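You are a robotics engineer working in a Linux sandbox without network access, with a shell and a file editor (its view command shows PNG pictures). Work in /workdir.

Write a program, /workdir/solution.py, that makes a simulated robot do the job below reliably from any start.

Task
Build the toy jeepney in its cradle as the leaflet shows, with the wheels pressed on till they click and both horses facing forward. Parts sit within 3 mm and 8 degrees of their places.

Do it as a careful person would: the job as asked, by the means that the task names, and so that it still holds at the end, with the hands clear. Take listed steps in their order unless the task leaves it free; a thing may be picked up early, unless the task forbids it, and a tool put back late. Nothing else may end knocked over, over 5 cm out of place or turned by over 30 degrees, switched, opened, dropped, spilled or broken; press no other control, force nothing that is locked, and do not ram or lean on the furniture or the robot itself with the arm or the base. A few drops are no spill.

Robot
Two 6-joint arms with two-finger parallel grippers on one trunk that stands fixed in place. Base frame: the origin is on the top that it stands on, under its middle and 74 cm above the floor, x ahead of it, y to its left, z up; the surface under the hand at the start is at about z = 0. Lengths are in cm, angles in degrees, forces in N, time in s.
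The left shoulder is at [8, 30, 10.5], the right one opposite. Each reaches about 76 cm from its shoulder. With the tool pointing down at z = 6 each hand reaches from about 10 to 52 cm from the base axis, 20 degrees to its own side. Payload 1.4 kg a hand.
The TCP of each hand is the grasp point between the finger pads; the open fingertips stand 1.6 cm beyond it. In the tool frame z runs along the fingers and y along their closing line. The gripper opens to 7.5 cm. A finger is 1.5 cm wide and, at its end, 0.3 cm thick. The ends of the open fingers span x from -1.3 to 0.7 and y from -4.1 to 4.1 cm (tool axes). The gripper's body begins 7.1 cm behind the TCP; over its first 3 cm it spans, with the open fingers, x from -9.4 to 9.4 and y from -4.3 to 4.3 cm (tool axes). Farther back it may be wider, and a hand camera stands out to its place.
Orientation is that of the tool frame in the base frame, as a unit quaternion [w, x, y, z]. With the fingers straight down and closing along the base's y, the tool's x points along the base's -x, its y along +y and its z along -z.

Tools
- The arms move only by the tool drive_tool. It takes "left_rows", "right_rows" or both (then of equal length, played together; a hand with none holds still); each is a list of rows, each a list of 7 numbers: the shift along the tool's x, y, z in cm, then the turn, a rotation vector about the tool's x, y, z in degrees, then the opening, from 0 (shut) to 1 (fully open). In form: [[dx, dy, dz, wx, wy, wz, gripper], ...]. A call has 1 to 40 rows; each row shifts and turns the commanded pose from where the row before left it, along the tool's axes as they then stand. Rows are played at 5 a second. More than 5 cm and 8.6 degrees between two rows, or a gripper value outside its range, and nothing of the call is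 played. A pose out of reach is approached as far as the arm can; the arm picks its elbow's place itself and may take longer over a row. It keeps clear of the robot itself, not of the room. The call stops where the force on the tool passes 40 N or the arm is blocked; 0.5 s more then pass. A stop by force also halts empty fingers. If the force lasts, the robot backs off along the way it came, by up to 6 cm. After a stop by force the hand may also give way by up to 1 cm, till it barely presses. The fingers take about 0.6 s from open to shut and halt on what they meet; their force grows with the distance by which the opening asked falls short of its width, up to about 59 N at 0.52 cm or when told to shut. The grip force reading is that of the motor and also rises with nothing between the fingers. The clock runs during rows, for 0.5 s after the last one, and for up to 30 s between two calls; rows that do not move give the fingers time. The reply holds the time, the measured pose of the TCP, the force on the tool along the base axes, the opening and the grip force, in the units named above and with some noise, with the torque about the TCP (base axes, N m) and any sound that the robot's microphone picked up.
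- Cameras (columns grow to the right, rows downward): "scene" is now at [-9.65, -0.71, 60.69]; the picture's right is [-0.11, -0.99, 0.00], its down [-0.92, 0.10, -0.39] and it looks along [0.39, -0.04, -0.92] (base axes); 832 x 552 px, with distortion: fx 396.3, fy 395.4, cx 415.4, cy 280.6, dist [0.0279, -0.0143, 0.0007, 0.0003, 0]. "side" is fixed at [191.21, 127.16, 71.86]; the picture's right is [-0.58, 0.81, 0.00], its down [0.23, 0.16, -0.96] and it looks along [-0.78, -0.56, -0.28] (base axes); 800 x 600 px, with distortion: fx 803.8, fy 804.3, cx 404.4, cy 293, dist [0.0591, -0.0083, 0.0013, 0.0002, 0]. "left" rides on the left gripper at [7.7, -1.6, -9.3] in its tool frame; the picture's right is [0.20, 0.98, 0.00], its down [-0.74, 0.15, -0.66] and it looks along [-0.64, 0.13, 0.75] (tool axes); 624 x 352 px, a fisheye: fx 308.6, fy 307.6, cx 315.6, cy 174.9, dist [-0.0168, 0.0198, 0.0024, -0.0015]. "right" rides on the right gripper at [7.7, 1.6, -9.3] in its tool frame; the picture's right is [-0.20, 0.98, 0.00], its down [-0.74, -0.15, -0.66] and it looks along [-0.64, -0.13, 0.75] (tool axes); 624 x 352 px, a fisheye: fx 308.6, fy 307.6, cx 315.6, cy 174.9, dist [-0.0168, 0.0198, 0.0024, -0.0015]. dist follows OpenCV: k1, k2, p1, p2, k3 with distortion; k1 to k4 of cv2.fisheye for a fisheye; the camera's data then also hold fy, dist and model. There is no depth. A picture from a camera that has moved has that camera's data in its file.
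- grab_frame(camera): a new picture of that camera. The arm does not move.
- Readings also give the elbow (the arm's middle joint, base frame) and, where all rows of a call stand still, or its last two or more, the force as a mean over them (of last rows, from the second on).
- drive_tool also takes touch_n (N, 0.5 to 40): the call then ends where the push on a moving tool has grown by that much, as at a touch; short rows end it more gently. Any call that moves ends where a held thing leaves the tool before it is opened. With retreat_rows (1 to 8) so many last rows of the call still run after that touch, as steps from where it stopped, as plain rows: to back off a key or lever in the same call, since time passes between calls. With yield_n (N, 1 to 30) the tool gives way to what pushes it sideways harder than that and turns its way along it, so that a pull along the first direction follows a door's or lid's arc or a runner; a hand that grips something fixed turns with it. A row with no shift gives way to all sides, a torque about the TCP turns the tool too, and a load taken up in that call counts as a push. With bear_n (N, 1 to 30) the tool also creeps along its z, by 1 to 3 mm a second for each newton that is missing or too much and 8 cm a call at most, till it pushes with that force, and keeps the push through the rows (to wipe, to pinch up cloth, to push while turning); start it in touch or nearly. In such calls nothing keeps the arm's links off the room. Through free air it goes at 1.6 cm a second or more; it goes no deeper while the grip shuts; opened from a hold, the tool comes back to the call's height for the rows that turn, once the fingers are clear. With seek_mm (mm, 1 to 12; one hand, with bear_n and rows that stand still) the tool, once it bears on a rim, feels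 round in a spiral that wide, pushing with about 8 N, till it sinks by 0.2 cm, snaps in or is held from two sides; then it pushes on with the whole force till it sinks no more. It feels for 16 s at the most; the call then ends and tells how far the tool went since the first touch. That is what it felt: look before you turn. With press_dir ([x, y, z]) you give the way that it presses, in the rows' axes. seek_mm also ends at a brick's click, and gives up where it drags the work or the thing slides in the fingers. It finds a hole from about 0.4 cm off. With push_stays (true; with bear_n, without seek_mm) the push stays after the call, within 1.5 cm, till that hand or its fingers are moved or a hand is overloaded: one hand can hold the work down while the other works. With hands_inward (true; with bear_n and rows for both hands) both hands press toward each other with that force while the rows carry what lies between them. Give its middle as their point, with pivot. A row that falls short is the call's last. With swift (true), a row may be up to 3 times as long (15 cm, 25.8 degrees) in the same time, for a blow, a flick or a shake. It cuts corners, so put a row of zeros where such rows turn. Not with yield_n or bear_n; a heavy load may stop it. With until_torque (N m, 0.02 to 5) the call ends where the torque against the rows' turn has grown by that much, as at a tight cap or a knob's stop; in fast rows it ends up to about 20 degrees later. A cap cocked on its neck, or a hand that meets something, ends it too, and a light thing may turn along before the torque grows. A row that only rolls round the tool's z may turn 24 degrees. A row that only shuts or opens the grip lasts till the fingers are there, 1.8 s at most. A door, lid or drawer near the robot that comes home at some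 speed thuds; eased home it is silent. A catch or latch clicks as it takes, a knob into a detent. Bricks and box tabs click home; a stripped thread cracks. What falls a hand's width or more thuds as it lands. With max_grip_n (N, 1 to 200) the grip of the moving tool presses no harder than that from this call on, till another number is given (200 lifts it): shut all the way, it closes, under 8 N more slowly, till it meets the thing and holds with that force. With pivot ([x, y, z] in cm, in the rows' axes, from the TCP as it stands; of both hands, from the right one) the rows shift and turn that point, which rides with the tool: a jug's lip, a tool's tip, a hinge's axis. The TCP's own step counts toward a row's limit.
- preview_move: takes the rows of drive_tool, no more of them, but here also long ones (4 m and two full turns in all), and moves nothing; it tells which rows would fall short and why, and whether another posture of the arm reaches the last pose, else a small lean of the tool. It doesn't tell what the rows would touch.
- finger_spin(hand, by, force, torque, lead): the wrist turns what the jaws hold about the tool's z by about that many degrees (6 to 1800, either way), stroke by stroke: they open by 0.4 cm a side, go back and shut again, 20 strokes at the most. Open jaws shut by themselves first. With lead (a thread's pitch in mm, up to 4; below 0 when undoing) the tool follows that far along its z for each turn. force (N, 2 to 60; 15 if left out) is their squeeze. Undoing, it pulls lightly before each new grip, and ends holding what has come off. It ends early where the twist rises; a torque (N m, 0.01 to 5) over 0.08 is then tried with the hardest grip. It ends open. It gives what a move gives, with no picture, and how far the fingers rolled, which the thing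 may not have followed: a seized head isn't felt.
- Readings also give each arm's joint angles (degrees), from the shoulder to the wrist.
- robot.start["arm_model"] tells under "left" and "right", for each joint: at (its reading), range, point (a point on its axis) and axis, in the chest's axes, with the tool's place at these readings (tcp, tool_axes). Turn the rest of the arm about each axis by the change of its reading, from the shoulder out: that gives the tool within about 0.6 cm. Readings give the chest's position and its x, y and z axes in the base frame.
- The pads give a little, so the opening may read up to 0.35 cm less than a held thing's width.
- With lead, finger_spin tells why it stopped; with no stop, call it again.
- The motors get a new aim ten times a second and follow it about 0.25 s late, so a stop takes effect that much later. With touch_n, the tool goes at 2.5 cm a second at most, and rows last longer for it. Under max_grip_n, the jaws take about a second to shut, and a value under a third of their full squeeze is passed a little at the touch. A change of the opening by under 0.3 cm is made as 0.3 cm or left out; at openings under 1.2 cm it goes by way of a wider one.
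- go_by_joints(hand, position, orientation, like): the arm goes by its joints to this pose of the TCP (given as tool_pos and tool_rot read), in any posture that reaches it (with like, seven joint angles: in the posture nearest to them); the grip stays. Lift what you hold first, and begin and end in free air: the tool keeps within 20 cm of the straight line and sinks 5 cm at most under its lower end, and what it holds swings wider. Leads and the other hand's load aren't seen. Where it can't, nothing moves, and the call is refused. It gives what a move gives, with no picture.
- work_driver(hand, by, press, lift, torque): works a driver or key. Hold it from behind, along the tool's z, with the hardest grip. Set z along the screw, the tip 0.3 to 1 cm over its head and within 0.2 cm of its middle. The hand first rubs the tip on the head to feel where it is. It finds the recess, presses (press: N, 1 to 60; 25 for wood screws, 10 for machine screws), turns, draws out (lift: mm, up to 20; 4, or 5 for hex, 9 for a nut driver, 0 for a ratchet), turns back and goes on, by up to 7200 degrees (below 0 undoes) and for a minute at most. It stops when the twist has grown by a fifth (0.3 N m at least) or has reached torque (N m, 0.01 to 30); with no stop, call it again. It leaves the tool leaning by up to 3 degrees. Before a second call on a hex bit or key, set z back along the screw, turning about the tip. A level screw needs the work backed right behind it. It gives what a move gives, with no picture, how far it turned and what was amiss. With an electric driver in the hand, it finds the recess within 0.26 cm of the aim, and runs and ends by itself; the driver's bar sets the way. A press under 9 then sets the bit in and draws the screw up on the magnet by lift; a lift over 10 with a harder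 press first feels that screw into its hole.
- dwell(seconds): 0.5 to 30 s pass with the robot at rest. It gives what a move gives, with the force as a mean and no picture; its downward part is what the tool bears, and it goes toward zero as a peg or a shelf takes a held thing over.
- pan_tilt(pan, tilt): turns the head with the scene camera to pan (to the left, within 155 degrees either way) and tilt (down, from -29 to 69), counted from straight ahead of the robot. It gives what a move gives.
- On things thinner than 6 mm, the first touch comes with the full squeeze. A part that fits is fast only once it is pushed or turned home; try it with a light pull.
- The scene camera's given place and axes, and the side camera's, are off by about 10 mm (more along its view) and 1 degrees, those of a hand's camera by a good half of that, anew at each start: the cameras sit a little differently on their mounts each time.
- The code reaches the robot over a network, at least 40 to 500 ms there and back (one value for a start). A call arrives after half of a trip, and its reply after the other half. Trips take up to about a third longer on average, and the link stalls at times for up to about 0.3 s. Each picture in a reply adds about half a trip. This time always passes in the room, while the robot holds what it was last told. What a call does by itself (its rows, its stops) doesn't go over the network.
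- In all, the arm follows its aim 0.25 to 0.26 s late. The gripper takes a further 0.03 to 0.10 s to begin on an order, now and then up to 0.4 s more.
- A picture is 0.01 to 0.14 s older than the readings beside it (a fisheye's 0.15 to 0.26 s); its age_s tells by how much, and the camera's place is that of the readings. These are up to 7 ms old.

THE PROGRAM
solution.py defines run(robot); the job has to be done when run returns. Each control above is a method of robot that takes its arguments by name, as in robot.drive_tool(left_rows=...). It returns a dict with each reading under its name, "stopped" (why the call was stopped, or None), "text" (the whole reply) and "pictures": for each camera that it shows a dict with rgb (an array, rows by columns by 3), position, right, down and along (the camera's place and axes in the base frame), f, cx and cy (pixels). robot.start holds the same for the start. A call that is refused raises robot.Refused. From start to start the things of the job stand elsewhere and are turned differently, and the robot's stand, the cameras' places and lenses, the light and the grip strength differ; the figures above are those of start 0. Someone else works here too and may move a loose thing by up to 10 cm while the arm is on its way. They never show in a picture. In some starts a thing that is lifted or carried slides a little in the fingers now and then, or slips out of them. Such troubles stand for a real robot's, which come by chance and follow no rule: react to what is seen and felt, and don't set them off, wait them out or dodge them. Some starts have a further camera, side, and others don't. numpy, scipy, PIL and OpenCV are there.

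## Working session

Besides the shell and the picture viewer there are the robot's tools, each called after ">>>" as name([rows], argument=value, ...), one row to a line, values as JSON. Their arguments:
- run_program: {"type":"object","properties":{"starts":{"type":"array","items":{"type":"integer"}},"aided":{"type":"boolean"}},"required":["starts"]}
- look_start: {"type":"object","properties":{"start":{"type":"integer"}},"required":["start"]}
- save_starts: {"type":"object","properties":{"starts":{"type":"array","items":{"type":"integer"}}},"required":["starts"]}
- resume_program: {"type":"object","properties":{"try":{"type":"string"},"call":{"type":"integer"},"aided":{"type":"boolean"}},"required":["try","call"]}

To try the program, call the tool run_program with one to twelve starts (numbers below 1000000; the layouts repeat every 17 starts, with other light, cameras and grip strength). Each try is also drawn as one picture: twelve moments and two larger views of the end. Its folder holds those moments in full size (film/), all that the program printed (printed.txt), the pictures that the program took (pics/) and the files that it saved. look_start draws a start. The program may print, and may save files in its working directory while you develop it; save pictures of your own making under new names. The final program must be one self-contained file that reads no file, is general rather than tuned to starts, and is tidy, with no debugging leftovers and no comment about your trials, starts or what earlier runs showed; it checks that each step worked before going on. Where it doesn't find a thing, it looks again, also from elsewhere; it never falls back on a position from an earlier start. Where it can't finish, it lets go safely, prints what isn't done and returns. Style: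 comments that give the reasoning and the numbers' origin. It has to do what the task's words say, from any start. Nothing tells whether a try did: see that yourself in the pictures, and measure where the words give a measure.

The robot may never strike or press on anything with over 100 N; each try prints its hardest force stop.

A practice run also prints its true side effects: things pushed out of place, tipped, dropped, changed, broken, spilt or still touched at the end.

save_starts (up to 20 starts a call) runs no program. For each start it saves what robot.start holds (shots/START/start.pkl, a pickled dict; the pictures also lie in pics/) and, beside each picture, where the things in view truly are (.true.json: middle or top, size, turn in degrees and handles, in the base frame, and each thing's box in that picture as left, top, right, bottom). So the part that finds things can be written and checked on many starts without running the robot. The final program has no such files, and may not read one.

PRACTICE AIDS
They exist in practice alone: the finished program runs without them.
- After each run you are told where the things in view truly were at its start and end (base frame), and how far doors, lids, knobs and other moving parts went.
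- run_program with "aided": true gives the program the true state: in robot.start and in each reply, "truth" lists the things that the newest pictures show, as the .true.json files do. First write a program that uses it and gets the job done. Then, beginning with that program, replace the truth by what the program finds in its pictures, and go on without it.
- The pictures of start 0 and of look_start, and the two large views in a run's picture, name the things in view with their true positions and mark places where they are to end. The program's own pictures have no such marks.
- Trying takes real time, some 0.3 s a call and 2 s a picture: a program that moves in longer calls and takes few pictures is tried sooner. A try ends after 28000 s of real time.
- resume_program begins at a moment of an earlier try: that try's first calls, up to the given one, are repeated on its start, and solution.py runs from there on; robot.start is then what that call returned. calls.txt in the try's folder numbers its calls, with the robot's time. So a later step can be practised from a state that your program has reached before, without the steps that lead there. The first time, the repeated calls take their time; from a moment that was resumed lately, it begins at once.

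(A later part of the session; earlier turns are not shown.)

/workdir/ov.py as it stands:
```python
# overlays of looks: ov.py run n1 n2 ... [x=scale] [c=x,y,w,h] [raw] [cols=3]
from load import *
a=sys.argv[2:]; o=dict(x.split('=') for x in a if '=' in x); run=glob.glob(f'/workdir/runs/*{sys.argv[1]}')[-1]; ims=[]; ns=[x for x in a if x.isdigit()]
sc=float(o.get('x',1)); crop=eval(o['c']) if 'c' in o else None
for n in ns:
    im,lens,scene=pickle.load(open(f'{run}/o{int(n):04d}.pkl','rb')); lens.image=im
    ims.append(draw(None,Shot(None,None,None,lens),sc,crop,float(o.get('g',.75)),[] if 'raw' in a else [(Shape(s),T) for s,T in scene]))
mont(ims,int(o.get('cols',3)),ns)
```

```bash
cd /workdir; cat t74.py; echo ------; cat load.py; echo ------; cat devrun.py; echo -----; cat sol_main.py; cat build.py; cat ev.sh seg.sh
```

```text
from load import *
W=true_world(0); rows=pickle.load(open('posts.pkl','rb')); out=[]
def seg(P,A,B):
    t=np.clip((P-A)@(B-A)/((B-A)@(B-A)),0,1); return np.linalg.norm(P-A-t[:,None]*(B-A),axis=1)
for h,q,w,bad,tag in rows:
    H=W.hands[h]; T,J,_=H.links.forward(q); b=hand_balls(round(w,1),np.sign(H.camera.local[1,3])); c=apply(T[0],b[:,:3]); F=H.links.foot
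    ax=apply(T[0],np.array([(-4.4,0,z) for z in np.arange(-7,-17,-1.)])); tip=apply(T[0],np.array([(0,0,z) for z in np.arange(0,-8,-1.)]))
    g=seg(c,J[0,0],J[0,1])-b[:,3]
    out.append((seg(ax,F,F+(0,0,12)).min(),bad,tag,seg(tip,F,F+(0,0,12)).min(),g[-2:].min(),g[:-6].min(),(q/DEG).round()))
def sh(L):
    for o in L: print(f'axis {o[0]:.1f}',o[1],o[2],f'fingers {o[3]:.1f} cam-upper {o[4]:.1f} hand-upper {o[5]:.1f}',o[6])
def uniq(L,n):
    seen={}; 
    for o in L: seen.setdefault(o[2].split(':')[0]+str(int(o[2].split(':')[1])//40),o)
    return list(seen.values())[:n]
sh(uniq([o for o in out if o[1]],9)); print(); sh(uniq(sorted([o for o in out if not o[1]],key=lambda o:o[0]),9)); print(); sh(uniq(sorted([o for o in out if not o[1]],key=lambda o:o[4]),12))
------
import glob,pickle,time,os,sys
TR={'print':False,'log':[]}
def trace(what,*a):
    if 'hook' in TR: TR['hook'](what,*a)
for f in sorted(glob.glob('/workdir/src/*.py')): exec(compile(open(f).read(),f,'exec'))
np.set_printoptions(precision=2,suppress=True,linewidth=170)
from mont import mont
def draw(world,shot,scale=1,crop=None,gam=.8,scene=None):
    if scene is None:
        shot.hand.stand_at(shot.q,shot.width); scene=world.scene(shot.hand)
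    im=cv2.resize((255*np.clip(shot.view.image/255.,0,1)**gam).astype(np.uint8),None,fx=scale,fy=scale,interpolation=cv2.INTER_CUBIC)
    for j in range(len(scene)):
        e=Edges(shot.view,[scene[j]]+scene[:j]+scene[j+1:],3/scale,2000)
        q=np.rint((e.pixels+.5)*scale-.5).astype(int); im[q[:,1],q[:,0]]=(255,0,255)
    if crop: x,y,w,h=[int(c*scale) for c in crop]; im=im[y:y+h,x:x+w]
    return im
NAMES={'jeepney chassis':'chassis','jeepney leaflet':'leaflet','toy roof':'roof','toy bonnet':'bonnet','toy bench':'bench','route sign':'sign','parts board':'board','toy wheel':'wheel','side panel':'panel','toy horse':'horse','windscreen':'windscreen'}
def survey(s):
    start=pickle.load(open(f'/workdir/shots/{s%17}/start.pkl','rb'))
    _,L=pickle.load(open(sorted(glob.glob(f'/workdir/runs/00[678]_start{s}/log.pkl'))[-1],'rb'))
    tr={}
    for h,r,g in L:
        for t in g['truth']: tr[NAMES.get(t['name']),tuple(t['centre'])]=t
    W=World(start); shots=[]
    for h,r,g in L:
        H=W.hands[h]; shots.append(Shot(H,H.links.inverse(quaternion_pose(r,h))[0][0],r[h+'_width'],View(g['pictures'][h])))
    return W,shots,tr
def true_world(s):
    """World with true poses"""
    import lay
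    start=pickle.load(open(f'/workdir/shots/{s}/start.pkl','rb')); tr={}
    for t in lay.things(s): tr[NAMES.get(t['name']),tuple(t['centre'])]=t
    for f in glob.glob(f'/workdir/runs/00[467]_start{s}/log.pkl'):
        L=pickle.load(open(f,'rb'))
        for x in (L[1] if isinstance(L,tuple) else L):
            for t in x[-1].get('truth',[]): tr[NAMES.get(t['name']),tuple(t['centre'])]=t
    W=World(start); z=spread(.01,.01)
    for h,H in W.hands.items(): H.stand_at(np.radians([0,-20,90,80,0,0]),7.5)
    g=lambda k:[t for (kk,_),t in tr.items() if kk==k]
    t=g('chassis')[0]; C=flat(*t['centre'][:2],t['yaw']*DEG); W.add('chassis').put(None,C,z)
    for t in g('panel'):
        side=1 if apply(inv(C),t['centre'])[1]>0 else -1
        b=W.add('left board' if side>0 else 'right board'); b.put(None,flat(*t['centre'][:2],t['yaw']*DEG)@shift(4,-4*side,0),z)
        for k,T,_ in board_slots(side)[:5 if side>0 else 4]: W.add(k).put(b,T,z)
    for t in g('leaflet')[:1]: W.add('leaflet').put(None,flat(*t['centre'][:2],(t['yaw']+90)*DEG),z)
    if not g('leaflet'): W.add('leaflet').put(None,C@shift(28,-2,0),z)
    for k in ('bench','bonnet','roof','sign'):
        for t in g(k): W.add(k).put(None,flat(*t['centre'][:2],t['yaw']*DEG,.8*(k=='sign' and s==5)),z)
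    return W
_wi=World.__init__
def _wi2(s,start):
    _wi(s,start)
    for n,h in s.hands.items(): h.lens=Lens(start['pictures'][n])
World.__init__=_wi2
_vi=View.__init__
View.__init__=lambda s,p,t=None:_vi(s,p,[] if t is None else t)
------
"""Development harness: logging, overlays, checkpoints."""
import load,pickle,time,os,traceback
from load import *
class Rec:
    def __init__(s,robot): s.r=robot; s.start=robot.start; s.Refused=robot.Refused; s.n=0; s.t0=time.time(); s.limit=1e18; s.truth={}; s.clock=0; s.f=open('rec.pkl','wb'); s.note(robot.start); pickle.dump(('start',None,robot.start),s.f)
    def note(s,r):
        s.clock=r.get('clock',s.clock)
        if 'truth' in r: s.truth=r['truth']
    def __getattr__(s,k):
        if k.startswith('__'): raise AttributeError(k)
        def call(**a):
            if time.time()>s.limit or os.path.exists('/workdir/STOP'): raise TimeUp
            r=getattr(s.r,k)(**a); s.n+=1; s.note(r); pickle.dump((k,a,r),s.f); s.f.flush(); return r
        return call
LOG=None; R=None
def log(*a): print(*a,file=LOG,flush=True)
def f(v,n=2): return ' '.join(f'{x:.{n}f}' for x in np.ravel(v))
def fT(T): d=untwist(T); return f(d[:3])+' | '+f(d[3:]/DEG,1)
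TRK=[]; AT={}
def vs_truth(B,things):
    """believed minus true middle, in the chassis frame"""
    ch=[t for t in R.truth if 'chassis' in t['name']]
    if ch: R.ch=ch[0]
    if not things or 'ch' not in R.__dict__: return ''
    C=flat(*R.ch['centre'][:2],R.ch['yaw']*DEG); th=things[0]; c=[t for t in R.truth if NAMES.get(t['name'])==th.kind]
    if not c or not th.known: return ''
    p=apply(inv(B.chassis.pose)@th.pose,th.shape.centre)-(B.chassis.shape.centre[0],0,0); t=min(c,key=lambda t:np.linalg.norm(apply(inv(C),t['centre'])-p))
    return '|| true '+f(apply(inv(C),t['centre']),1)+f" yaw {t['yaw']-R.ch['yaw']:.0f} err "+f(p-apply(inv(C),t['centre']))+('' if R.ch['centre'][2]==3.8 else f" CHASSIS z {R.ch['centre'][2]}")
def hook(what,*a):
    t=f'{R.n:4d} {R.clock:6.1f} {(time.time()-R.t0)/60:5.1f}m'
    if what=='play':
        arm,rows,o=a; r=arm.reply; n=arm.name; extra=[l for l in r['text'].split('\n') if not l.startswith(('left','right','clock','chest','head','truth'))]
        log(t,n[0],f'rows {len(rows)}',{k:v for k,v in o.items() if k!='press_dir'} or '','lag',fT(inv(arm.reading)@arm.command),'F',f(r[n+'_ft_force'],0),'w',arm.width,r['stopped'] or '',' '.join(extra)[:300])
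    elif what=='track':
        W,shot,th,m,found=a
        if m.length: TRK.append(f"{getattr(th,'kind','hand')}{'' if found else '!'} {m.score:.2f}/{m.surprise:.1f}/{m.length:.0f}")
    elif what=='look':
        B,shot,things,found=a; log(t,'  look',', '.join(TRK),vs_truth(B,things)); TRK.clear()
        pickle.dump((shot.view.image.clip(0,255).astype(np.uint8),shot.hand.lens,[(sh.solids,T) for sh,T in B.world.scene(shot.hand)]),open(f'o{R.n:04d}.pkl','wb'))
    elif what=='fit':
        W,shot,th,m,place=a; log(t,'  fit',th.kind,f(m.lying[:2,3],0),f'{yaw_of(m.lying)/DEG:.0f} {m.score:.2f}/{m.evidence:.1f}')
    elif what=='move':
        B,m=a; TRK.clear(); log(t,'MOVE',m.part.kind,m.hand.name,f'cost {m.cost:.1f}','grip',fT(m.grip),'skew',f(rotvec(m.skew[:3,:3])/DEG,0),'to',getattr(m.seat and m.seat.holder,'kind','table'))
    elif what=='gripped':
        B,arm,m=a; log(t,'  gripped',arm.width,'of',m.width,'off',fT(inv(m.part.pose@m.grip@m.skew)@arm.hand.pose))
    elif what in('seated','hover','peck'):
        B,arm,seat=a; log(t,'  '+what,fT(inv(seat_pose(seat))@arm.load.pose),*(['aim',f(B.aside@seat_pose(seat)[:3,:3])] if what=='peck' else []),'in hand',fT(arm.load.local))
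    elif what=='step':
        B,k=a; save(B,k)
        if k in AT: AT[k](B)
    elif what=='left':
        B,part,seat=a; log(t,'  LEFT',part.kind,fT(inv(seat_pose(seat))@part.pose))
    else: log(t,'  ',what,*[x if isinstance(x,(str,int)) else f(x) for x in a if isinstance(x,(str,int,float,np.ndarray))])
def begin(robot):
    global LOG,R
    LOG=open('log.txt','w'); R=Rec(robot); TR['hook']=hook; return R
def save(B,name):
    for a in B.arms.values(): a.robot=None; a.reply={k:v for k,v in a.reply.items() if k not in('pictures','truth')}
    pickle.dump((B,R.n),open(f'ck_{name}.pkl','wb')); log('CHECKPOINT',name,'call',R.n)
    for a in B.arms.values(): a.robot=R
def restore(path):
    B,R.n=pickle.load(open(path,'rb'))
    for a in B.arms.values(): a.robot=R
    return B
class TimeUp(BaseException): pass
def main(robot,order=None,minutes=1e9):
    R=begin(robot); R.limit=time.time()+60*minutes
    try:
        if order is None: load.run(R)
        else: B=Builder(R); B.survey(); steps=B.steps()
        for k in order or ():
            if callable(k): k(B); continue
            part,seat=steps[k]; save(B,k)
            try: B.mount(part)
            except Exception as e:
                log(traceback.format_exc()); print(k,part.kind,repr(e))
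                if not isinstance(e,Setback) or any(a.load for a in B.arms.values()): break
    except TimeUp: print('time up')
    except Exception: log(traceback.format_exc()); print(traceback.format_exc())
    log('END real',time.time()-R.t0,'cpu',time.process_time())
_route=Space.route
def _dbg(S,a,b,*x):
    r=_route(S,a,b,*x)
    if r is None:
        log('NOWAY',S.hand.name,a/DEG,b/DEG,'clear',S.clearance(np.array([a,b])),'room',S.hand.links.room(np.array([a,b]))/DEG,'\n exits',S.clearance(np.array(S.exits(a))),S.clearance(np.array(S.exits(b))),S.hand.pose_at(a)[:3,3],S.hand.pose_at(b)[:3,3])
        c,rad=arm_balls(S.hand,np.array([a,b]),S.width,S.load)
        for sh,T in S.bodies:
            g=[gaps(x,rad,[(sh,T)]) for x in c]
            if min(map(min,g))<1: log('   near',[k for k,v in SHAPES.items() if v is sh],[f'{x.min():.2f} ball {x.argmin()}/{len(x)}' for x in g])
    return r
Space.route=_dbg
-----
import sys,os; sys.path.insert(0,'/workdir')
os.environ['OMP_NUM_THREADS']=os.environ['OPENBLAS_NUM_THREADS']='1'
import devrun,load
from devrun import *
cv2.setNumThreads(1)
def run(robot):
    main(robot,None,130)
"""src/*.py -> one self-contained file without the trace lines"""
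import glob,re,sys,ast
text=''.join(open(f).read() for f in sorted(glob.glob('/workdir/src/*.py')))
text=re.sub(r'^ *trace\(.*\)\n','',text,flags=re.M); ast.parse(text); assert 'trace("' not in text
open(sys.argv[1] if len(sys.argv)>1 else '/workdir/solution.py','w').write(text); print(text.count('\n'),'lines; longest',max(map(len,text.split('\n'))))
grep -E "MOVE|SETBACK|CHECKP|   drag|NOWAY|stopped in|END|Error|WRONG|m    board |   early" $(ls -d runs/*$1)/log.txt | sed -E 's/ +/ /g; s/grip (-?[0-9.]+ ){3}\|/g/; s/CHECKPOINT/CK/; s/ call.*//; s/ [0-9.]+ [0-9.]+m / /; s/ g [-0-9. ]*skew/ sk/; s/ sk -?0 -?0 -?0//; s/MOVE //; s/SETBACK/!/; s/ cost//; s/ left / L /; s/ right / R /; s/ to / >/' | awk '/^CK/{printf "[%s]",$2; next}{printf "%s;", substr($0,1,90)}END{print ""}'
# seg.sh RUN from to : condensed log
awk -v a=$2 -v b=$3 '$1+0>=a && $1+0<=b' $(ls -d runs/*$1)/log.txt | grep -v -E "   fit|corners" | sed -E 's/ +/ /g; s/ [0-9.]+ [0-9.]+m / /; s/in hand.*//; s/stops so far.*//; s/ w [0-9.]+//; s/look (.*)\|\|/look/' | cut -c1-${4:-130}
```

```bash
cd /workdir; cat src/b_kit.py; sed -n 60,184p src/e_belief.py
```

```text
# ----------------------------------------------------------------------------------------------
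# The kit, as measured from close pictures. Each part's frame has the jeepney's front towards -x
# and z = 0 at its underside; a wheel's origin is its middle, with the hub towards +y.
# ----------------------------------------------------------------------------------------------
SIDES = (-1, 1)
DECK, RAIL_TOP, WALL = 4.78, 5.49, 0.23
AXLES_X, AXLE_Z, AXLE_TIP, COLLAR = (-8.9, 7.1), 3.0, 5.4, 4.33
BOARD_TOP = 0.8


def chassis_solids():
    solids = [box(-12.57, 12.3, -4.17, 4.17, 3.65, DECK, BLACK),
              box(-13.36, -12.76, -4.46, 4.46, 3.5, 4.4, CHROME),      # bumper
              box(12.3, 13.38, -1.72, 1.72, 3.75, 3.95, CHROME),        # rear step
              box(-11.55, 11.37, -2.6, 2.6, 0, 1.94, WOOD),            # cradle
              box(-11.55, 11.37, -2.6, 2.6, 1.94, 3.65, ANY)]
    solids += socket(-4.39, 0, 0.47, 3.17, WALL, DECK, RAIL_TOP, BLACK)
    for s in SIDES:
        solids += socket(4.19, s * 3.55, 7.61, 0.47, WALL, DECK, RAIL_TOP, BLACK, flush=s)
        for x in AXLES_X:
            solids += [box(x - 0.7, x + 0.7, s * 2.6, s * 4.2, 2.28, 3.65, BLACK),
                       rod((x, AXLE_Z), 0.57, 1, s * 4.2, s * COLLAR, CHROME),
                       rod((x, AXLE_Z), 0.26, 1, s * COLLAR, s * AXLE_TIP, CHROME, 0.22, 8)]
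    for peg in [(2.2, 1.95), (2.2, -1.95), (9.2, 1.95), (9.2, -1.95), (-10.6, 0), (-6.8, 0)]:
        solids += [rod(peg, 0.29, 2, DECK, 5.39, WOOD, sides=10), rod(peg, 0.29, 2, 5.39, 5.62, WOOD, 0.18, 10)]
    return solids


def board_slots(side):
    """Kind, place and half opening of the slots in the parts board on that side of the chassis."""
    def slot(kind, x, y, degrees, z, half):
        return kind, flat(x, side * y, degrees * DEG, z), half
    hub_out = 0 if side > 0 else 180
    return [slot("wheel", -8.5, -4.0, hub_out, 3.0, (1.76, 0.84)), slot("wheel", 0, -4.0, hub_out, 3.0, (1.76, 0.84)),
            slot("panel", -4.0, 4.0, 0, BOARD_TOP, (7.66, 0.49)),
            slot("horse", 9.55, 4.8, 90 * side, BOARD_TOP, (0.48, 1.04)),
            slot("windscreen" if side > 0 else "sign", 9.5, -3.0, 0, BOARD_TOP, (0.5, 3.2 if side > 0 else 2.74))]


def board_solids(side):
    solids = [box(-12.42, 12.42, -6.43, 6.43, 0, BOARD_TOP, WOOD)]
    for _, T, half in board_slots(side):
        solids += socket(*T[:2, 3], *half, WALL, BOARD_TOP, 1.52, WOOD, WOOD)
    return solids


def bonnet_solids():
    solids = [box(-3.47, 3.57, -2.73, 2.73, 0, 3.31, RED), box(-3.63, -3.47, -1.49, 1.49, 0.53, 2.9, ANY)]
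    for s in SIDES:
        solids += [box(-2.86, 2.71, s * 2.73, s * 5.59, 0.78, 1.02, YELLOW),
                   rod((s * 2.16, 2.2), 0.47, 0, -3.75, -3.47, CHROME)]
        solids += socket(-1.79, s * 1.6, 1.02, 0.51, 0.2, 3.31, 4.0, RED)
    return solids


def roof_solids():
    solids = [box(-8.94, 8.94, -4.29, 4.29, 0.54, 1.16, BLUE), box(-2.54, 5.3, -1.96, 1.96, 1.16, 2.87, WOOD)]
    solids += [box(x - 0.14, x + 0.14, -1.98, 1.98, 1.16, 2.89, BLACK) for x in (-0.81, 3.64)]
    solids += socket(-7.08, 0, 0.47, 2.73, WALL, 1.16, 1.74, BLUE)
    for s in SIDES:
        solids += [box(-8.59, 9.0, s * 4.04, s * 4.3, 0, 0.54, YELLOW),
                   box(-5.65, 8.29, s * 3.83, s * 4.17, 1.16, 1.62, mirroring(BLUE, CHROME))]
    return solids


def panel_solids():
    bands = [(0, 0.8, ANY), (0.8, 2.23, RED), (2.23, 2.55, YELLOW), (2.55, 3.18, CHROME), (5.47, 6.17, YELLOW)]
    return [box(-7.46, 7.46, -0.33, 0.33, *band) for band in bands] + \
           [box(x - 0.25, x + 0.25, -0.33, 0.33, 3.18, 5.47, CHROME) for x in (-7.21, -3.6, 0, 3.6, 7.21)]


def windscreen_solids():
    return [box(-0.33, 0.33, -3.03, 3.03, 0, 3.61, RED), box(-0.33, 0.33, -3.03, 3.03, 5.65, 6.15, RED),
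            box(-0.1, 0.1, -2.7, 2.7, 3.61, 5.65, ANY)] + \
           [box(-0.33, 0.33, y - 0.18, y + 0.18, 3.61, 5.65, CHROME) for y in (-2.85, 0, 2.85)]


def wheel_solids():
    shoulders = [rod((0, 0), 2.18, 1, s * 0.5, s * 0.67, BLACK, 1.92, 24) for s in SIDES]
    return [rod((0, 0), 2.18, 1, -0.5, 0.5, BLACK, sides=24), *shoulders,
            rod((0, 0), 1.33, 1, 0.67, 0.7, YELLOW, sides=16), rod((0, 0), 0.79, 1, 0.7, 0.73, CHROME)]


def horse_solids():
    outlines = [[(-1.05, 0.55), (-0.6, 0.55), (-0.6, 1.4), (-1.05, 1.4)],      # forelegs
                [(0.5, 0.55), (0.9, 0.55), (0.9, 1.4), (0.5, 1.4)],            # hind legs
                [(-1.05, 1.4), (0.9, 1.4), (0.9, 2.35), (-1.05, 2.35)],        # body
                [(-1.05, 2.35), (-0.3, 2.35), (-0.9, 3.52), (-1.12, 2.8)],     # neck
                [(-1.7, 2.9), (-1.45, 2.6), (-1.12, 2.8), (-0.9, 3.52)],       # head
                [(0.9, 1.8), (1.38, 1.25), (1.42, 1.55), (0.9, 2.25)]]         # tail
    return [box(-0.9, 0.9, -0.38, 0.38, 0, 0.55, CHROME)] + [prism(o, 1, -0.29, 0.29, CHROME) for o in outlines]


SHAPES = {kind: Shape(solids) for kind, solids in {
    "chassis": chassis_solids(), "left board": board_solids(1), "right board": board_solids(-1),
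    "bonnet": bonnet_solids(), "roof": roof_solids(), "panel": panel_solids(),
    "windscreen": windscreen_solids(), "horse": horse_solids(), "wheel": wheel_solids(),
    "bench": [box(-4.97, 4.97, -0.78, 0.78, 0, 1.23, WOOD), box(-4.91, 4.91, -0.74, 0.74, 1.23, 2.12, GREEN)],
    "sign": [box(-0.33, 0.33, -2.56, 2.56, 0, 2.59, CREAM)],
    "leaflet": [prism([(-9.65, 0), (9.65, 0), (5.6, 26.5), (5.3, 26.5)], 1, -21, 21, PAPER)],
}.items()}


# The ways (rotation vectors, degrees) in which a part can lie, besides standing upright.
TUMBLED = {"wheel": [(90, 0, 0), (-90, 0, 0)], "sign": [(0, 90, 0)], "windscreen": [(0, 90, 0)], "panel": [(90, 0, 0)],
           "horse": [(90, 0, 0), (-90, 0, 0)], "bench": [(90, 0, 0), (180, 0, 0)]}


def resting(kind, degrees):
    """The pose of a part that lies on the table over the origin, turned by this rotation vector."""
    shape, R = SHAPES[kind], rot(np.array(degrees) * DEG)
    middle = R @ shape.centre
    return pose(R, (-middle[0], -middle[1], -(shape.a @ R[2]).min()))


# The robot's own bodies that show in pictures: the fingers' slides, an arm's foot, the head's pole.
SLIDES = Shape([box(-9.0, 0.6, -4.5, 4.5, -9.0, -6.2, FINGER)])
FOOT = Shape([box(-3.8, 3.8, -10.2, 10.2, 0, 0.6, FINGER), rod((0, 0), 5.2, 2, 0.6, 14, FINGER)])
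POLE = Shape([rod((0, 0), 4.6, 2, 0, 4.5, ANY), rod((0, 0), 3.4, 2, 4.5, 11, FINGER),
              prism([(-3, -2), (1.5, -2), (1.5, 2), (-3, 2)], 2, 11, 66, FINGER,
                    [(-17, -2), (-12, -2), (-12, 2), (-17, 2)])])


OPEN = 7.5
PAD = np.array([-0.1, 0, 0.9])      # the point between the pads, near their tips, that goes on a part


def hand_shape(width):
    """Both fingers in the tool frame: wedges with a straight front edge at +x."""
    sections = [(1.6, -0.68, 0, 0.29), (-1.04, -2.92, 0.06, 0.73), (-4.7, -6.25, 0.3, 2.25), (-6.6, -8.6, 0.3, 2.6)]
    solids = []
    for s in SIDES:
        rings = [[(x, s * (width / 2 + y)) for x, y in ((0.54, inner), (0.54, outer), (back, outer), (back, inner))]
                 for _, back, inner, outer in sections]
        solids += [prism(rings[k], 2, sections[k][0], sections[k + 1][0], FINGER, rings[k + 1]) for k in range(3)]
    return Shape(solids)
    @property
    def placed(self):
        """It has a pose, even if only the one where it was last seen."""
        return self.chain[0].local is not None

    @property
    def known(self):
        return self.placed and not any(link.lost for link in self.chain)

    @property
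    def pose(self):
        return self.local if self.holder is None else self.holder.pose @ self.local

    @property
    def tumbled(self):
        return bool(self.pose[2, 2] < 0.8)

    def locate(self):
        T, rows = (np.eye(4), np.zeros((6, Belief.SIZE))) if self.holder is None else self.holder.locate()
        rows = adjoint(inv(self.local)) @ rows
        rows[:, self.slot] += np.eye(6)
        return T @ self.local, rows

    def nudge(self, step):
        if self.local is not None:
            self.local = self.local @ twist(step)

    def noise(self, sigma):
        """The covariance, in its own axes, for these deviations along its holder's axes.
        A thing in a hand turns about the pads."""
        turn = adjoint(inv(self.local) @ shift(PAD if isinstance(self.holder, Hand) else self.local[:3, 3]))
        return turn @ np.diag(sigma ** 2) @ turn.T

    def put(self, holder, local, sigma):
        """Forgets what was known and starts afresh."""
        self.holder, self.local, self.lost = holder, local, False
        self.belief.rewrite(self.slot, np.zeros((6, Belief.SIZE)), self.noise(sigma))

    def hand_to(self, holder, sigma):
        """Changes the holder; the thing stays where it is, within `sigma`."""
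        self.local, rows = self.locate() if holder is None else self.belief.between(holder, self)
        self.holder = holder
        self.belief.rewrite(self.slot, rows, self.noise(sigma))

    def gripped_by(self, hand, grip, sigma):
        """The pads centre the thing and turn it into line with them; the rest of its pose stays."""
        kept, (T, rows) = np.array([1, 0, 1, 0, 1, 0]), self.belief.between(hand, self)
        off = untwist(shift(-PAD) @ T @ grip @ shift(PAD))
        self.holder, self.local = hand, shift(PAD) @ twist(kept * off) @ shift(-PAD) @ inv(grip)
        rows = adjoint(inv(self.local) @ shift(PAD)) @ np.diag(kept) @ adjoint(shift(-PAD) @ T) @ rows
        self.belief.rewrite(self.slot, rows, self.noise(sigma))

    def turn(self, T):
        """It is where it was thought to be, but turned in a way that its outline doesn't show."""
        self.local = self.local @ T
        self.belief.rewrite(self.slot, adjoint(inv(T)) @ np.eye(Belief.SIZE)[self.slot], 0)

    def fall(self):
        """It has left the fingers and lies somewhere below them."""
        T = self.pose
        self.holder, self.local, self.lost = None, shift(-apply(T, self.shape.a)[:, 2].min() * UP) @ T, True

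    def loosen(self, sigma):
        self.belief.cov[self.slot, self.slot] += self.noise(sigma)


class Hand:
    """Where the fingers truly are, given the joint readings. The errors are those of the joints'
    zeros, their sag under gravity, the arm's foot, and a rest that changes with the posture."""
    DRIFT = spread(0.08, 0.2)
    MASSES = np.array([1.3, 1.0, 0.7, 0.8]) * 0.098     # upper arm, forearm, wrist, hand; N m per cm

    def __init__(self, belief, model):
        self.belief, self.links = belief, Linkage(model)
        self.slot = belief.enrol(self, 24)
        self.errors, self.q, self.width = np.zeros(24), None, None
        zero, sag = np.full(6, 2.0 * DEG), np.array([0, 0.1, 0.15, 0.6, 0.6, 0.6]) * DEG
        belief.cov[self.slot, self.slot] = np.diag(np.r_[zero, sag, spread(0.2, 0.3), self.DRIFT] ** 2)

    def nudge(self, step):
        self.errors += step

    def stand_at(self, q, width):
        if self.q is not None and q is not self.q:
            kept = 0.98 * np.exp(-np.linalg.norm(q - self.q) / 0.5)
            drift = slice(self.slot.stop - 6, self.slot.stop)
            self.errors[18:] *= kept
            self.belief.rewrite(drift, kept * np.eye(Belief.SIZE)[drift], np.diag(self.DRIFT ** 2) * (1 - kept ** 2))
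        self.q, self.width = q, width

    def torques(self, q):
        T, joints, _ = self.links.forward(q + 1e-4 * np.eye(7, 6, -1))
        heights = np.c_[(joints[:, :2, 2] + joints[:, 1:3, 2]) / 2, joints[:, 3, 2], (T @ [1, 0, -9, 1])[:, 2]]
        return (heights[0] - heights[1:]) @ self.MASSES * 1e4

    def bias(self, q):
        return self.errors[:6] + self.errors[6:12] * self.torques(q)

    def pose_at(self, q):
        return twist(self.errors[12:18]) @ self.links.forward(q + self.bias(q))[0][0] @ twist(self.errors[18:])

    def postures(self, T):
        """Joint readings and their room for many true tool poses; good to a few millimetres."""
        return self.links.inverse(inv(twist(self.errors[12:18])) @ T, self.bias(self.q))

    def posture(self, T):
        """The same for one pose, but exact."""
        q, T = self.q, inv(twist(self.errors[12:18])) @ T @ inv(twist(self.errors[18:]))
        for _ in range(3):
            (q,), (room,) = self.links.inverse(T, self.bias(q))
        return q, room

    @property
    def pose(self):
        return self.pose_at(self.q)

    @property
    def shape(self):
        return hand_shape(round(self.width, 2))

    def locate(self):
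        T, by_joint = self.pose, self.links.jacobian(self.q + self.bias(self.q))
        rows = np.zeros((6, Belief.SIZE))
        rows[:, self.slot] = np.c_[by_joint, by_joint * self.torques(self.q), adjoint(inv(T)), np.eye(6)]
        return T, rows
```

```bash
cd /workdir; export OMP_NUM_THREADS=1 OPENBLAS_NUM_THREADS=1; python t74.py 2>&1 | cut -c1-150; bash ev.sh 015_start97 | cut -c1-1500
```

```text
axis 14.5 True 013t34:61 fingers 8.0 cam-upper 3.2 hand-upper 6.5 [-84. -27. 129.  85.  -0.   1.]
axis 15.9 True 014t71:334 fingers 9.3 cam-upper 2.7 hand-upper 6.7 [ 29.  -7. 130.  80.   1.  11.]
axis 14.8 True 014t72:186 fingers 17.2 cam-upper 8.8 hand-upper 9.8 [ 49. -40. 162.  20. -36.  37.]
axis 12.9 True 015t97:96 fingers 11.2 cam-upper 10.0 hand-upper 4.6 [-30. -30. 145.  67.   0.  61.]
axis 12.9 True 015t97:124 fingers 11.0 cam-upper 10.0 hand-upper 4.9 [-31. -31. 143.  70.  -1.  61.]
axis 12.5 True 015t97:161 fingers 11.2 cam-upper 10.4 hand-upper 4.4 [-27. -31. 147.  66.   0.  65.]
axis 12.8 True 015t97:201 fingers 11.4 cam-upper 10.1 hand-upper 4.7 [-19. -33. 144.  68. -10.  71.]
axis 14.4 True 015t97:344 fingers 9.8 cam-upper 3.4 hand-upper 6.4 [ 24. -38. 134.  76.  -4.  24.]

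axis 12.5 False 015t97:158 fingers 11.2 cam-upper 10.4 hand-upper 4.4 [-26. -31. 147.  66.   0.  65.]
axis 12.9 False 015t97:99 fingers 11.2 cam-upper 10.0 hand-upper 4.7 [-30. -30. 145.  67.  -0.  62.]
axis 12.9 False 015100:521 fingers 16.6 cam-upper 18.1 hand-upper 8.9 [  4. -67. 157.  37. -14. -87.]
axis 12.9 False 015100:768 fingers 16.7 cam-upper 18.2 hand-upper 9.0 [  2. -68. 157.  37. -13. -88.]
axis 13.0 False 015100:629 fingers 16.6 cam-upper 18.1 hand-upper 8.9 [  3. -68. 157.  38. -13. -87.]
axis 13.3 False 014t68:50 fingers 17.8 cam-upper 14.3 hand-upper 8.9 [-104.  -61.  164.   20.    2.  -59.]
axis 14.2 False 015101:753 fingers 19.1 cam-upper 12.0 hand-upper 8.8 [-19. -51. 165.  11.   2.  55.]
axis 14.7 False 015t87:249 fingers 14.8 cam-upper 12.0 hand-upper 8.0 [ -6. -34. 153.  48.  48. -71.]
axis 14.7 False 015t88:722 fingers 18.0 cam-upper 7.7 hand-upper 9.5 [-20. -52. 163.  12.   4.  -3.]

axis 18.1 False 015t95:302 fingers 13.8 cam-upper 3.5 hand-upper 10.7 [ 17. -28. 133.  66.  -3.  15.]
axis 18.0 False 015t95:329 fingers 13.7 cam-upper 3.6 hand-upper 10.6 [ 18. -28. 133.  66.  -4.  16.]
axis 18.3 False 014t78:243 fingers 14.0 cam-upper 3.6 hand-upper 10.9 [ 18. -28. 133.  65.  -3.  15.]
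axis 18.3 False 014t78:280 fingers 14.0 cam-upper 3.6 hand-upper 10.9 [ 18. -27. 133.  65.  -2.  15.]
axis 18.3 False 015t95:274 fingers 14.0 cam-upper 3.7 hand-upper 10.9 [ 18. -27. 133.  65.  -3.  16.]
axis 18.3 False 014t78:237 fingers 14.0 cam-upper 3.7 hand-upper 10.9 [ 18. -27. 133.  65.  -2.  15.]
axis 14.8 False 015t97:342 fingers 10.0 cam-upper 3.9 hand-upper 6.6 [ 25. -38. 132.  78.  -4.  25.]
axis 15.9 False 015101:679 fingers 10.9 cam-upper 4.2 hand-upper 9.0 [ 22. -41. 130.  76.  -1.  -5.]
axis 18.3 False 014t68:414 fingers 12.6 cam-upper 4.2 hand-upper 10.4 [159. -16. 126.  77.  -0.  -4.]
axis 18.7 False 014t68:35 fingers 12.9 cam-upper 4.4 hand-upper 10.5 [160. -15. 125.  78.  -1.  -4.]
axis 19.1 False 014t78:456 fingers 14.5 cam-upper 4.5 hand-upper 11.9 [ 12. -27. 128.  70.  -2.   9.]
axis 18.8 False 013t35:403 fingers 14.4 cam-upper 4.5 hand-upper 11.8 [ 15. -32. 129.  68.  -5.  17.]
[0] 18 wheel L 0.5 >chassis;[1] 41 wheel L 2.5 >chassis;[2] 84 wheel L 0.5 >chassis; 98 ! the arm was stopped; 98 wheel L 4.8 sk 127 -127 1 >chassis; 103 ! the arm was stopped; 103 wheel L 6.5 sk 127 -127 0 >left board; 114 wheel L 5.6 >chassis; 124 ! the arm was stopped; 124 wheel L 6.4 sk -111 111 -30 >left board; 135 wheel L 4.5 >chassis; 161 ! the arm was stopped; 161 wheel L 6.5 sk -101 102 -43 >left board; 162 ! the arm was stopped; 162 wheel L 6.5 sk -101 102 -43 >left board; 172 wheel L 9.7 >R board; 192 wheel L 4.3 >chassis; 201 ! the arm was stopped; 201 wheel L 6.6 sk -83 73 -53 >R board; 212 wheel R 4.5 >chassis;[3] 234 wheel L 0.9 >chassis;[4] 255 bench L 0.7 >chassis;[5] 274 bench L 2.5 >chassis;[6] 294 windscreen L 1.0 >chassis; 300 board 0.00 ;[7] 312 bonnet L 5.1 sk -0 -0 10 >chassis; 322 ! the bonnet sits in the fingers otherwise than planned; 322 bonnet L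 5.9 sk 1 180 -0 >table; 331 bonnet L 2.7 >chassis; 346 ! the arm was stopped; 346 bonnet L 5.7 sk -0 170 -1 >chassis; 351 ! the arm was stopped; 351 bonnet L 5.8 sk -0 170 -1 >table; 360 bonnet L 5.7 >chassis; 368 ! the bonnet sits in the fingers otherwise than planned; 368 bonnet L 6.0 sk 1 170 0 >table; 378 bonnet R 6.0 >table; 400 bonnet R 5.9 >table; 420 bonnet R 5.9 >table; 438 bonnet R 5.9 >table; 458 bonnet R 5.9 >table; 479 bonnet R 5.9 >table; 498 bonnet R 5.9 >table; 519 bonnet R 5.9 >table; 539 bonnet R 5.9 >table; 560 bonnet R 5.9 >table; 581 bonnet R 5.9 >table;END real 5555.886054515839 cpu 5
```

```bash
cd /workdir; for s in 85 94 99; do echo "== $s"; bash ev.sh 015_start$s | cut -c1-2600; done
```

```text
== 85
[0] 23 wheel L 0.5 >chassis;[1] 43 wheel L 1.7 >chassis; 51 ! the wheel sits in the fingers otherwise than planned; 51 wheel L 7.7 sk 126 -127 1 >left board; 62 wheel L 5.4 >chassis;[2] 82 wheel L 0.5 >chassis;[3] 104 wheel L 2.7 >chassis;[4] 132 bench L 2.8 >chassis;[5] 154 bench L 6.0 sk 16 0 -3 >chassis;[6] 178 windscreen R 0.6 >chassis; 181 ! the L board is not where it was; 186 windscreen L 0.7 >chassis; 192 board 0.08 ;[7] 205 bonnet L 1.1 >chassis;[8] 235 early sign 0.06 2.67; 235 sign R 5.1 >table; 255 early horse 0.09 0.09; 255 early horse 0.08 0.08; 255 panel L 1.0 >chassis; 287 ! the panel does not sit right; 325 ! the panel was not found; 367 ! the panel was not found; 407 ! the panel was not found;END real 4632.739615678787 cpu 327.793697534;
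== 94
[0] 20 wheel L 0.6 >chassis;[1] 41 bench L 5.3 >table; 60 wheel L 3.0 >chassis;[2] 98 wheel L 1.0 >chassis;[3] 117 wheel L 0.9 >chassis;[4] 138 bench L 1.1 >chassis;[5] 160 bench L 5.7 sk -8 0 3 >chassis; 170 ! the bench sits in the fingers otherwise than planned; 170 bench L 7.1 sk 0 157 -1 >table; 180 bench L 1.3 >chassis;[6] 202 windscreen L 2.5 >chassis; 208 board 1.09 ;[7] 221 drag 7.29 75.01 41.24 4.94 -8.94 1.03 0.00 -0.51 1.21 4.95 -0.76 2.07 -0.82; 234 bonnet L 5.5 >chassis;[8] 264 early sign 0.00 0.00; 264 early horse 0.00 0.00; 264 early horse 1.10 1.10; 264 panel L 0.4 >chassis;[9] 285 panel L 1.6 >chassis;[10] 319 roof R 5.5 >table; 339 roof L 0.5 >chassis; 368 ! the roof does not sit right; 368 roof L 1.7 >chassis;[11] 392 sign L 1.4 >roof;[12] 413 horse L 0.2 >bonnet; 471 ! the horse does not go into its place; 474 horse L 4.1 sk 1 174 -0 >bonnet; 511 ! the horse does not go into its place; 514 horse L 6.2 sk 2 174 0 >R board;NOWAY L [90.14 2.59 71.49 80.84 -0.21 0.43] [-46.48 12.28 107.49 55.04 -0.67 -19.28] clear; 516 ! the arm was stopped; 516 horse L 6.2 sk 2 174 0 >R board;NOWAY L [-58.98 -12.81 108.8 80.17 3.86 -2.08] [-46.04 38.32 63.3 76.88 -7.86 71.02] clear;NOWAY L [-58.98 -12.81 108.8 80.17 3.86 -2.08] [-46.04 38.32 63.3 76.88 -7.86 71.02] clear; 516 ! no free way; 516 horse L 8.2 sk 2 174 0 >table; 529 ! the horse does not sit right; 563 ! the horse was not found; 599 ! the horse was not found; 633 ! the horse was not found;END real 6593.128993272781 cpu 503.487034443;
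== 99
[0] 39 wheel L 0.5 >chassis;[1] 63 wheel L 1.1 >chassis;[2] 84 wheel L 0.5 >chassis;[3] 104 wheel L 1.7 >chassis;[4] 144 drag 8.14 74.96 17.54 2.98 -8.87 1.55 0.00 0.12 -0.89 2.98 1.91 0.88 0.20; 155 bench L 8.4 sk 15 0 -5 >chassis; 203 ! the bench does not go into its place; 203 bench L 6.5 sk -1 158 -2 >table; 212 bench R 0.7 >chassis;[5] 233 bench L 1.1 >chassis;[6] 257 windscreen L 1.3 >chassis; 263 board 0.78 ;[7] 274 bonnet L 5.7 sk 0 -0 -20 >chassis; 282 ! the fingers did not close on the bonnet; 282 bonnet L 6.4 sk 0 -0 -10 >chassis; 291 ! the bonnet sits in the fingers otherwise than planned; 291 bonnet L 5.1 sk -2 -180 -1 >table; 301 bonnet R 0.1 >chassis;[8] 338 early sign 0.62 0.62; 338 early horse 0.09 0.09; 338 early horse 0.78 0.78; 338 panel R 0.3 >chassis;[9] 359 panel L 0.5 >chassis;[10] 394 roof R 2.0 >chassis; 418 ! the roof does not sit right; 418 roof L 0.5 >chassis;[11] 442 sign R 2.5 sk -2 0 -10 >roof;[12] 464 horse L 4.9 sk -15 0 5 >bonnet;[13] 487 horse L 2.7 sk 8 0 -3 >bonnet;[14] 512 WRONG roof; 512 roof L 0.5 >chassis; 556 WRONG panel; 583 sign R 5.8 >table; 604 roof L 5.5 >table; 624 panel L 0.5 >chassis; 646 WRONG roof; 656 roof L 0.5 >chassis; 688 WRONG roof; 688 roof L 0.5 >chassis; 717 WRONG windscreen; 719 roof L 5.5 >table; 738 windscreen R 0.1 >chassis;NOWAY R [58.81 24.18 74.18 69.95 -1.01 12.18] [58.59 23.69 72.28 71.8 -0.84 12.12] clear [; 756 WRONG roof; 769 roof L 0.5 >chassis; 805 WRONG roof; 805 roof L 0.5 >chassis; 846 WRONG panel; 867 roof L 5.5 >table;END real 7810.980945587158 cpu 522.645435494;
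```

```bash
cd /workdir; bash seg.sh 015_start94 413 446 150
```

```text
 413 look true -3.7 0.1 12.9 yaw 180 err -0.20 0.08 -0.07
 413 LEFT sign 0.02 -0.02 0.05 | 1.8 -0.5 0.7
 413 MOVE horse left cost 0.2 grip -0.30 0.00 2.82 | 0.0 170.0 0.0 skew 0 0 0 to bonnet
 414 l rows 26 lag 0.07 0.28 0.50 | -0.0 -0.3 0.1 F 1 -1 1 
 415 look true 9.4 -18.3 2.6 yaw -72 err 0.10 -0.05 -0.01
 416 l rows 2 lag 0.08 0.27 0.42 | 0.1 -0.0 -0.2 F 2 -2 1 
 417 l rows 4 lag 0.10 0.14 0.54 | 0.2 0.1 -0.1 F -1 1 1 
 418 look true 9.4 -18.3 2.6 yaw -72 err 0.11 -0.06 -0.01
 419 l rows 5 lag 0.16 0.17 0.49 | 0.2 0.1 -0.2 F 0 0 2 
 420 l rows 2 lag 0.15 0.20 0.47 | 0.2 -0.0 -0.2 F -0 0 1 
 420 gripped 0.5 of 0.58 off -0.10 -0.08 0.08 | -0.0 0.2 0.1
 421 l rows 5 lag 0.09 0.11 0.19 | 0.2 -0.0 -0.2 F -0 1 -3 
 422 look true 9.4 -18.3 3.8 yaw -72 err 0.20 -0.04 0.06
 423 l rows 15 lag -0.06 0.02 0.36 | -0.1 0.3 -0.5 F 0 -1 2 
 424 look true -10.9 -1.4 12.6 yaw -2 err -0.30 -0.07 0.07
 425 l rows 5 lag -0.08 0.09 0.34 | -0.2 0.2 -0.3 F -4 0 -2 
 426 look true -10.7 -1.4 10.8 yaw -1 err -0.23 -0.11 0.12
 427 l rows 2 lag -0.10 0.17 0.34 | -0.2 0.1 -0.1 F 2 -1 1 
 428 l rows 2 lag -0.09 0.25 0.33 | -0.3 0.1 0.2 F -3 2 -2 
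 428 hover 0.01 -0.08 1.04 | -0.0 0.0 0.2 
 429 l rows 7 lag -0.06 0.21 0.90 | 0.1 0.3 0.4 F 2 -1 17 
 429 peck -0.04 0.05 0.84 | 0.3 -0.2 0.3 aim 0.00 0.00 0.00 
 430 l rows 8 lag -0.00 0.16 0.91 | 0.2 0.5 0.1 F -1 0 12 
 430 peck 0.16 0.02 0.86 | 0.4 -0.3 -0.2 aim 0.12 -0.06 -0.00 
 431 l rows 8 lag -0.08 0.16 0.43 | 0.0 -0.1 0.1 F 0 -0 2 
 431 peck -0.11 -0.08 0.37 | -0.0 0.4 -0.1 aim -0.09 -0.10 -0.00 
 432 l rows 3 lag -0.11 0.12 0.69 | 0.1 -0.1 0.1 F 2 -0 8 
 432 seated -0.16 -0.05 0.29 | 0.1 0.1 0.0 
 433 l rows 3 lag -0.12 0.10 0.38 | 0.1 0.1 0.2 F -3 0 -2 
 434 l rows 2 lag -0.13 0.05 0.46 | 0.2 -0.0 0.3 F -1 0 0 
 434 hover -0.25 0.15 1.13 | 0.1 0.1 0.1 
 435 l rows 3 lag -0.13 -0.00 0.42 | 0.2 -0.2 0.4 F -2 0 -1 
 436 look true -10.8 -1.2 10.7 yaw -1 err -0.28 -0.15 0.19
 437 l rows 2 lag -0.07 -0.02 0.43 | -0.1 -0.1 -0.0 F 3 -0 2 
 437 hover -0.16 0.10 1.06 | -0.3 -0.1 -0.5 
 438 l rows 7 lag -0.09 0.04 0.53 | -0.1 0.2 -0.3 F 4 -1 6 
 438 peck -0.24 0.03 0.36 | 0.0 -0.3 -0.3 aim -0.22 0.10 -0.00 
 439 l rows 3 lag -0.05 0.12 0.77 | -0.1 0.4 -0.2 F -1 -1 12 
 439 seated -0.20 0.01 0.27 | -0.0 -0.2 0.1 
 440 l rows 3 lag -0.12 -0.05 0.30 | -0.1 0.3 -0.2 F -4 2 -2 
 441 l rows 2 lag -0.02 -0.04 0.29 | -0.2 0.4 -0.4 F -4 0 -2 
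 442 l rows 2 lag 0.05 -0.02 0.28 | -0.4 0.3 -0.4 F -4 1 -2 
 442 hover 0.17 -0.20 1.05 | -0.2 0.0 -0.0 
 443 l rows 7 lag 0.13 0.10 0.87 | 0.2 0.8 -0.2 F 0 0 14 
 443 peck 0.12 -0.26 0.87 | 0.6 -0.5 0.3 aim 0.10 -0.17 0.00 
 444 l rows 8 lag -0.07 0.26 0.47 | -0.1 0.1 0.1 F 2 -1 1 
 444 peck -0.15 -0.05 0.45 | -0.1 0.5 0.4 aim 0.02 0.17 -0.00 
 445 l rows 4 lag -0.20 0.36 0.67 | -0.3 -0.3 0.3 F 0 -1 8 
 445 seated -0.15 0.06 0.31 | -0.2 0.4 0.2 
 446 l rows 3 lag -0.32 0.50 0.96 | -0.5 -0.3 0.6 F 1 -1 17 
 446 seated -0.13 0.02 0.26 | -0.2 0.0 0.2 
```

```bash
cd /workdir; bash seg.sh 015_start85 255 288 150
```

```text
 255 look true -10.0 -11.8 1.3 yaw -113 err -0.06 0.12 -0.02
 255 LEFT sign 0.05 0.03 0.02 | 0.5 0.6 0.2
 255 early horse 0.09 0.09
 255 early horse 0.08 0.08
 255 MOVE panel left cost 1.0 grip -4.00 0.00 5.81 | 0.0 160.0 0.0 skew 0 0 0 to chassis
 256 r rows 34 lag 0.01 -0.03 -0.18 | 0.1 -0.0 0.4 F -1 5 -4 
 257 l rows 30 lag 0.03 0.27 0.15 | -0.1 0.2 -0.3 F 1 8 -4 
 258 look true -3.6 -25.5 3.9 yaw 3 err -0.01 0.11 -0.04
 259 l rows 3 lag -0.27 0.02 -0.09 | 0.2 -0.1 -0.4 F -1 -6 1 
 260 look true -3.6 -25.5 3.9 yaw 3 err 0.01 0.12 -0.03
 261 l rows 4 lag -0.07 0.07 0.15 | 0.1 0.5 0.1 F -0 1 2 
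 262 look true -3.6 -25.5 3.9 yaw 3 err 0.02 0.12 -0.04
 263 l rows 2 lag -0.00 0.04 0.03 | -0.1 0.5 0.3 F -1 0 1 
 264 l rows 5 lag 0.08 -0.05 0.19 | 0.1 0.4 0.2 F 0 -1 2 
 265 l rows 2 lag 0.03 -0.04 0.13 | -0.0 0.5 0.1 F 0 -6 3 
 265 gripped 0.6 of 0.66 off -0.05 0.10 -0.09 | -0.1 -0.0 0.2
 266 l rows 5 lag -0.09 0.10 -0.05 | -0.0 0.5 -0.0 F 0 -1 -1 
 267 look true -3.6 -25.5 5.1 yaw 3 err -2.09 0.29 -2.89
 268 l rows 14 lag -0.24 0.32 0.04 | -0.3 -0.3 0.0 F 2 -4 1 
 269 look true 4.5 -4.7 14.1 yaw -9 err -0.37 0.82 -3.47
 270 l rows 4 lag -0.18 0.10 0.11 | -0.0 -0.1 -0.2 F -2 -1 2 
 271 look true 4.8 -4.2 13.0 yaw -9 err -0.28 0.81 -3.45
 272 l rows 2 lag -0.04 -0.00 0.09 | 0.1 0.2 -0.5 F -2 2 1 
 273 l rows 2 lag 0.09 -0.05 0.08 | 0.2 0.5 -0.7 F -2 3 2 
 274 l rows 2 lag 0.22 -0.06 0.09 | 0.2 0.8 -0.6 F 2 -3 4 
 274 hover 0.60 -0.01 1.56 | -0.1 -3.3 0.0 
 275 l rows 8 lag 0.93 -0.12 0.31 | 0.3 1.7 -0.2 F -3 4 11 
 275 peck 0.87 -0.07 1.42 | -0.3 -4.0 0.2 aim 0.00 0.00 0.00 
 276 l rows 8 lag -0.08 0.00 0.08 | 0.3 0.1 -0.4 F -1 -0 3 
 276 peck 0.04 0.18 0.35 | 0.1 -1.9 0.2 aim 0.00 0.12 0.00 
 277 l rows 9 lag 0.07 -0.01 0.03 | 0.3 0.4 -0.3 F -1 3 -3 
 277 seated -0.11 0.12 0.35 | -0.1 -0.3 0.1 
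 278 l rows 3 lag 0.15 0.04 0.20 | 0.3 0.8 -0.1 F -2 -0 5 
 278 seated -0.03 0.02 0.16 | -0.2 -0.4 0.0 
 279 l rows 3 lag 0.33 0.08 0.29 | 0.2 1.3 0.1 F -3 3 4 
 279 seated 0.11 0.04 0.16 | -0.2 -0.5 0.0 
 280 l rows 8 lag -0.06 0.26 -0.03 | -0.1 0.3 -0.5 F 2 -1 -1 
 281 look true 5.2 -7.7 4.3 yaw -45 err -0.98 4.16 3.56
 281 LEFT panel 0.00 0.00 0.00 | 0.0 0.0 0.0
 282 l rows 24 lag -0.03 -0.10 -0.29 | -0.0 0.1 -0.0 F -0 -2 -2 
 283 r rows 24 lag -0.05 0.21 -0.03 | -0.0 0.0 -0.1 F -3 -1 -1 
 284 look true 5.2 -7.7 4.3 yaw -45 err -0.98 4.16 3.56
 284 LEFT panel 0.00 0.00 0.00 | 0.0 0.0 0.0
 285 r rows 25 lag 0.06 -0.15 -0.04 | 0.4 -0.0 0.2 F -1 4 -4 
 286 l rows 34 lag 0.09 0.20 0.03 | -0.2 0.2 0.0 F 0 -2 2 
 287 look true 5.2 -7.7 4.3 yaw -45 err -0.98 4.16 3.56
 287 LEFT panel 0.00 0.00 0.00 | 0.0 0.0 0.0
 287 SETBACK the panel does not sit right
 288 l rows 4 lag 0.17 0.06 0.13 | 0.8 0.1 -0.4 F -2 5 -3 
```

```bash
cd /workdir; export OMP_NUM_THREADS=1; grep -E "^ *(262|267|269|271) " runs/015_start85/log.txt | cut -c1-260; python ov.py 015_start85 262 267 269 271 cols=2
```

```text
 262  654.8  48.0m   look hand 0.73/0.3/713, chassis 0.48/0.5/555, wheel 0.58/2.4/337, right board 0.80/0.7/570, panel 0.59/0.9/320, roof 0.69/1.2/287, sign 0.96/1.0/209 || true -3.6 -25.5 3.9 yaw 3 err 0.02 0.12 -0.04
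 267  663.3  48.5m   look hand 0.67/0.8/651, chassis 0.47/0.7/595, wheel 0.53/1.9/348, panel 0.53/5.1/147, right board 0.78/1.6/647, roof 0.72/0.9/289, sign 0.94/0.9/222 || true -3.6 -25.5 5.1 yaw 3 err -2.09 0.29 -2.89
 269  669.0  48.9m   look hand 0.70/0.7/725, windscreen 0.79/1.8/312, bench! 0.30/1.0/167, chassis 0.71/0.3/57, wheel 0.90/1.1/55, bench 0.77/0.3/45, panel 0.50/1.0/158, left board 0.71/0.6/88, right board 0.82/0.9/196 || true 4.5 -4.7 14.1 yaw -9 err -0.37 0.
 271  672.4  49.1m   look hand 0.72/0.6/719, windscreen 0.71/1.4/400, bench! 0.34/1.6/92, wheel 0.89/2.5/58, chassis 0.51/0.5/77, panel 0.50/0.7/154, left board 0.68/0.9/108, right board 0.88/0.6/247 || true 4.8 -4.2 13.0 yaw -9 err -0.28 0.81 -3.45
```

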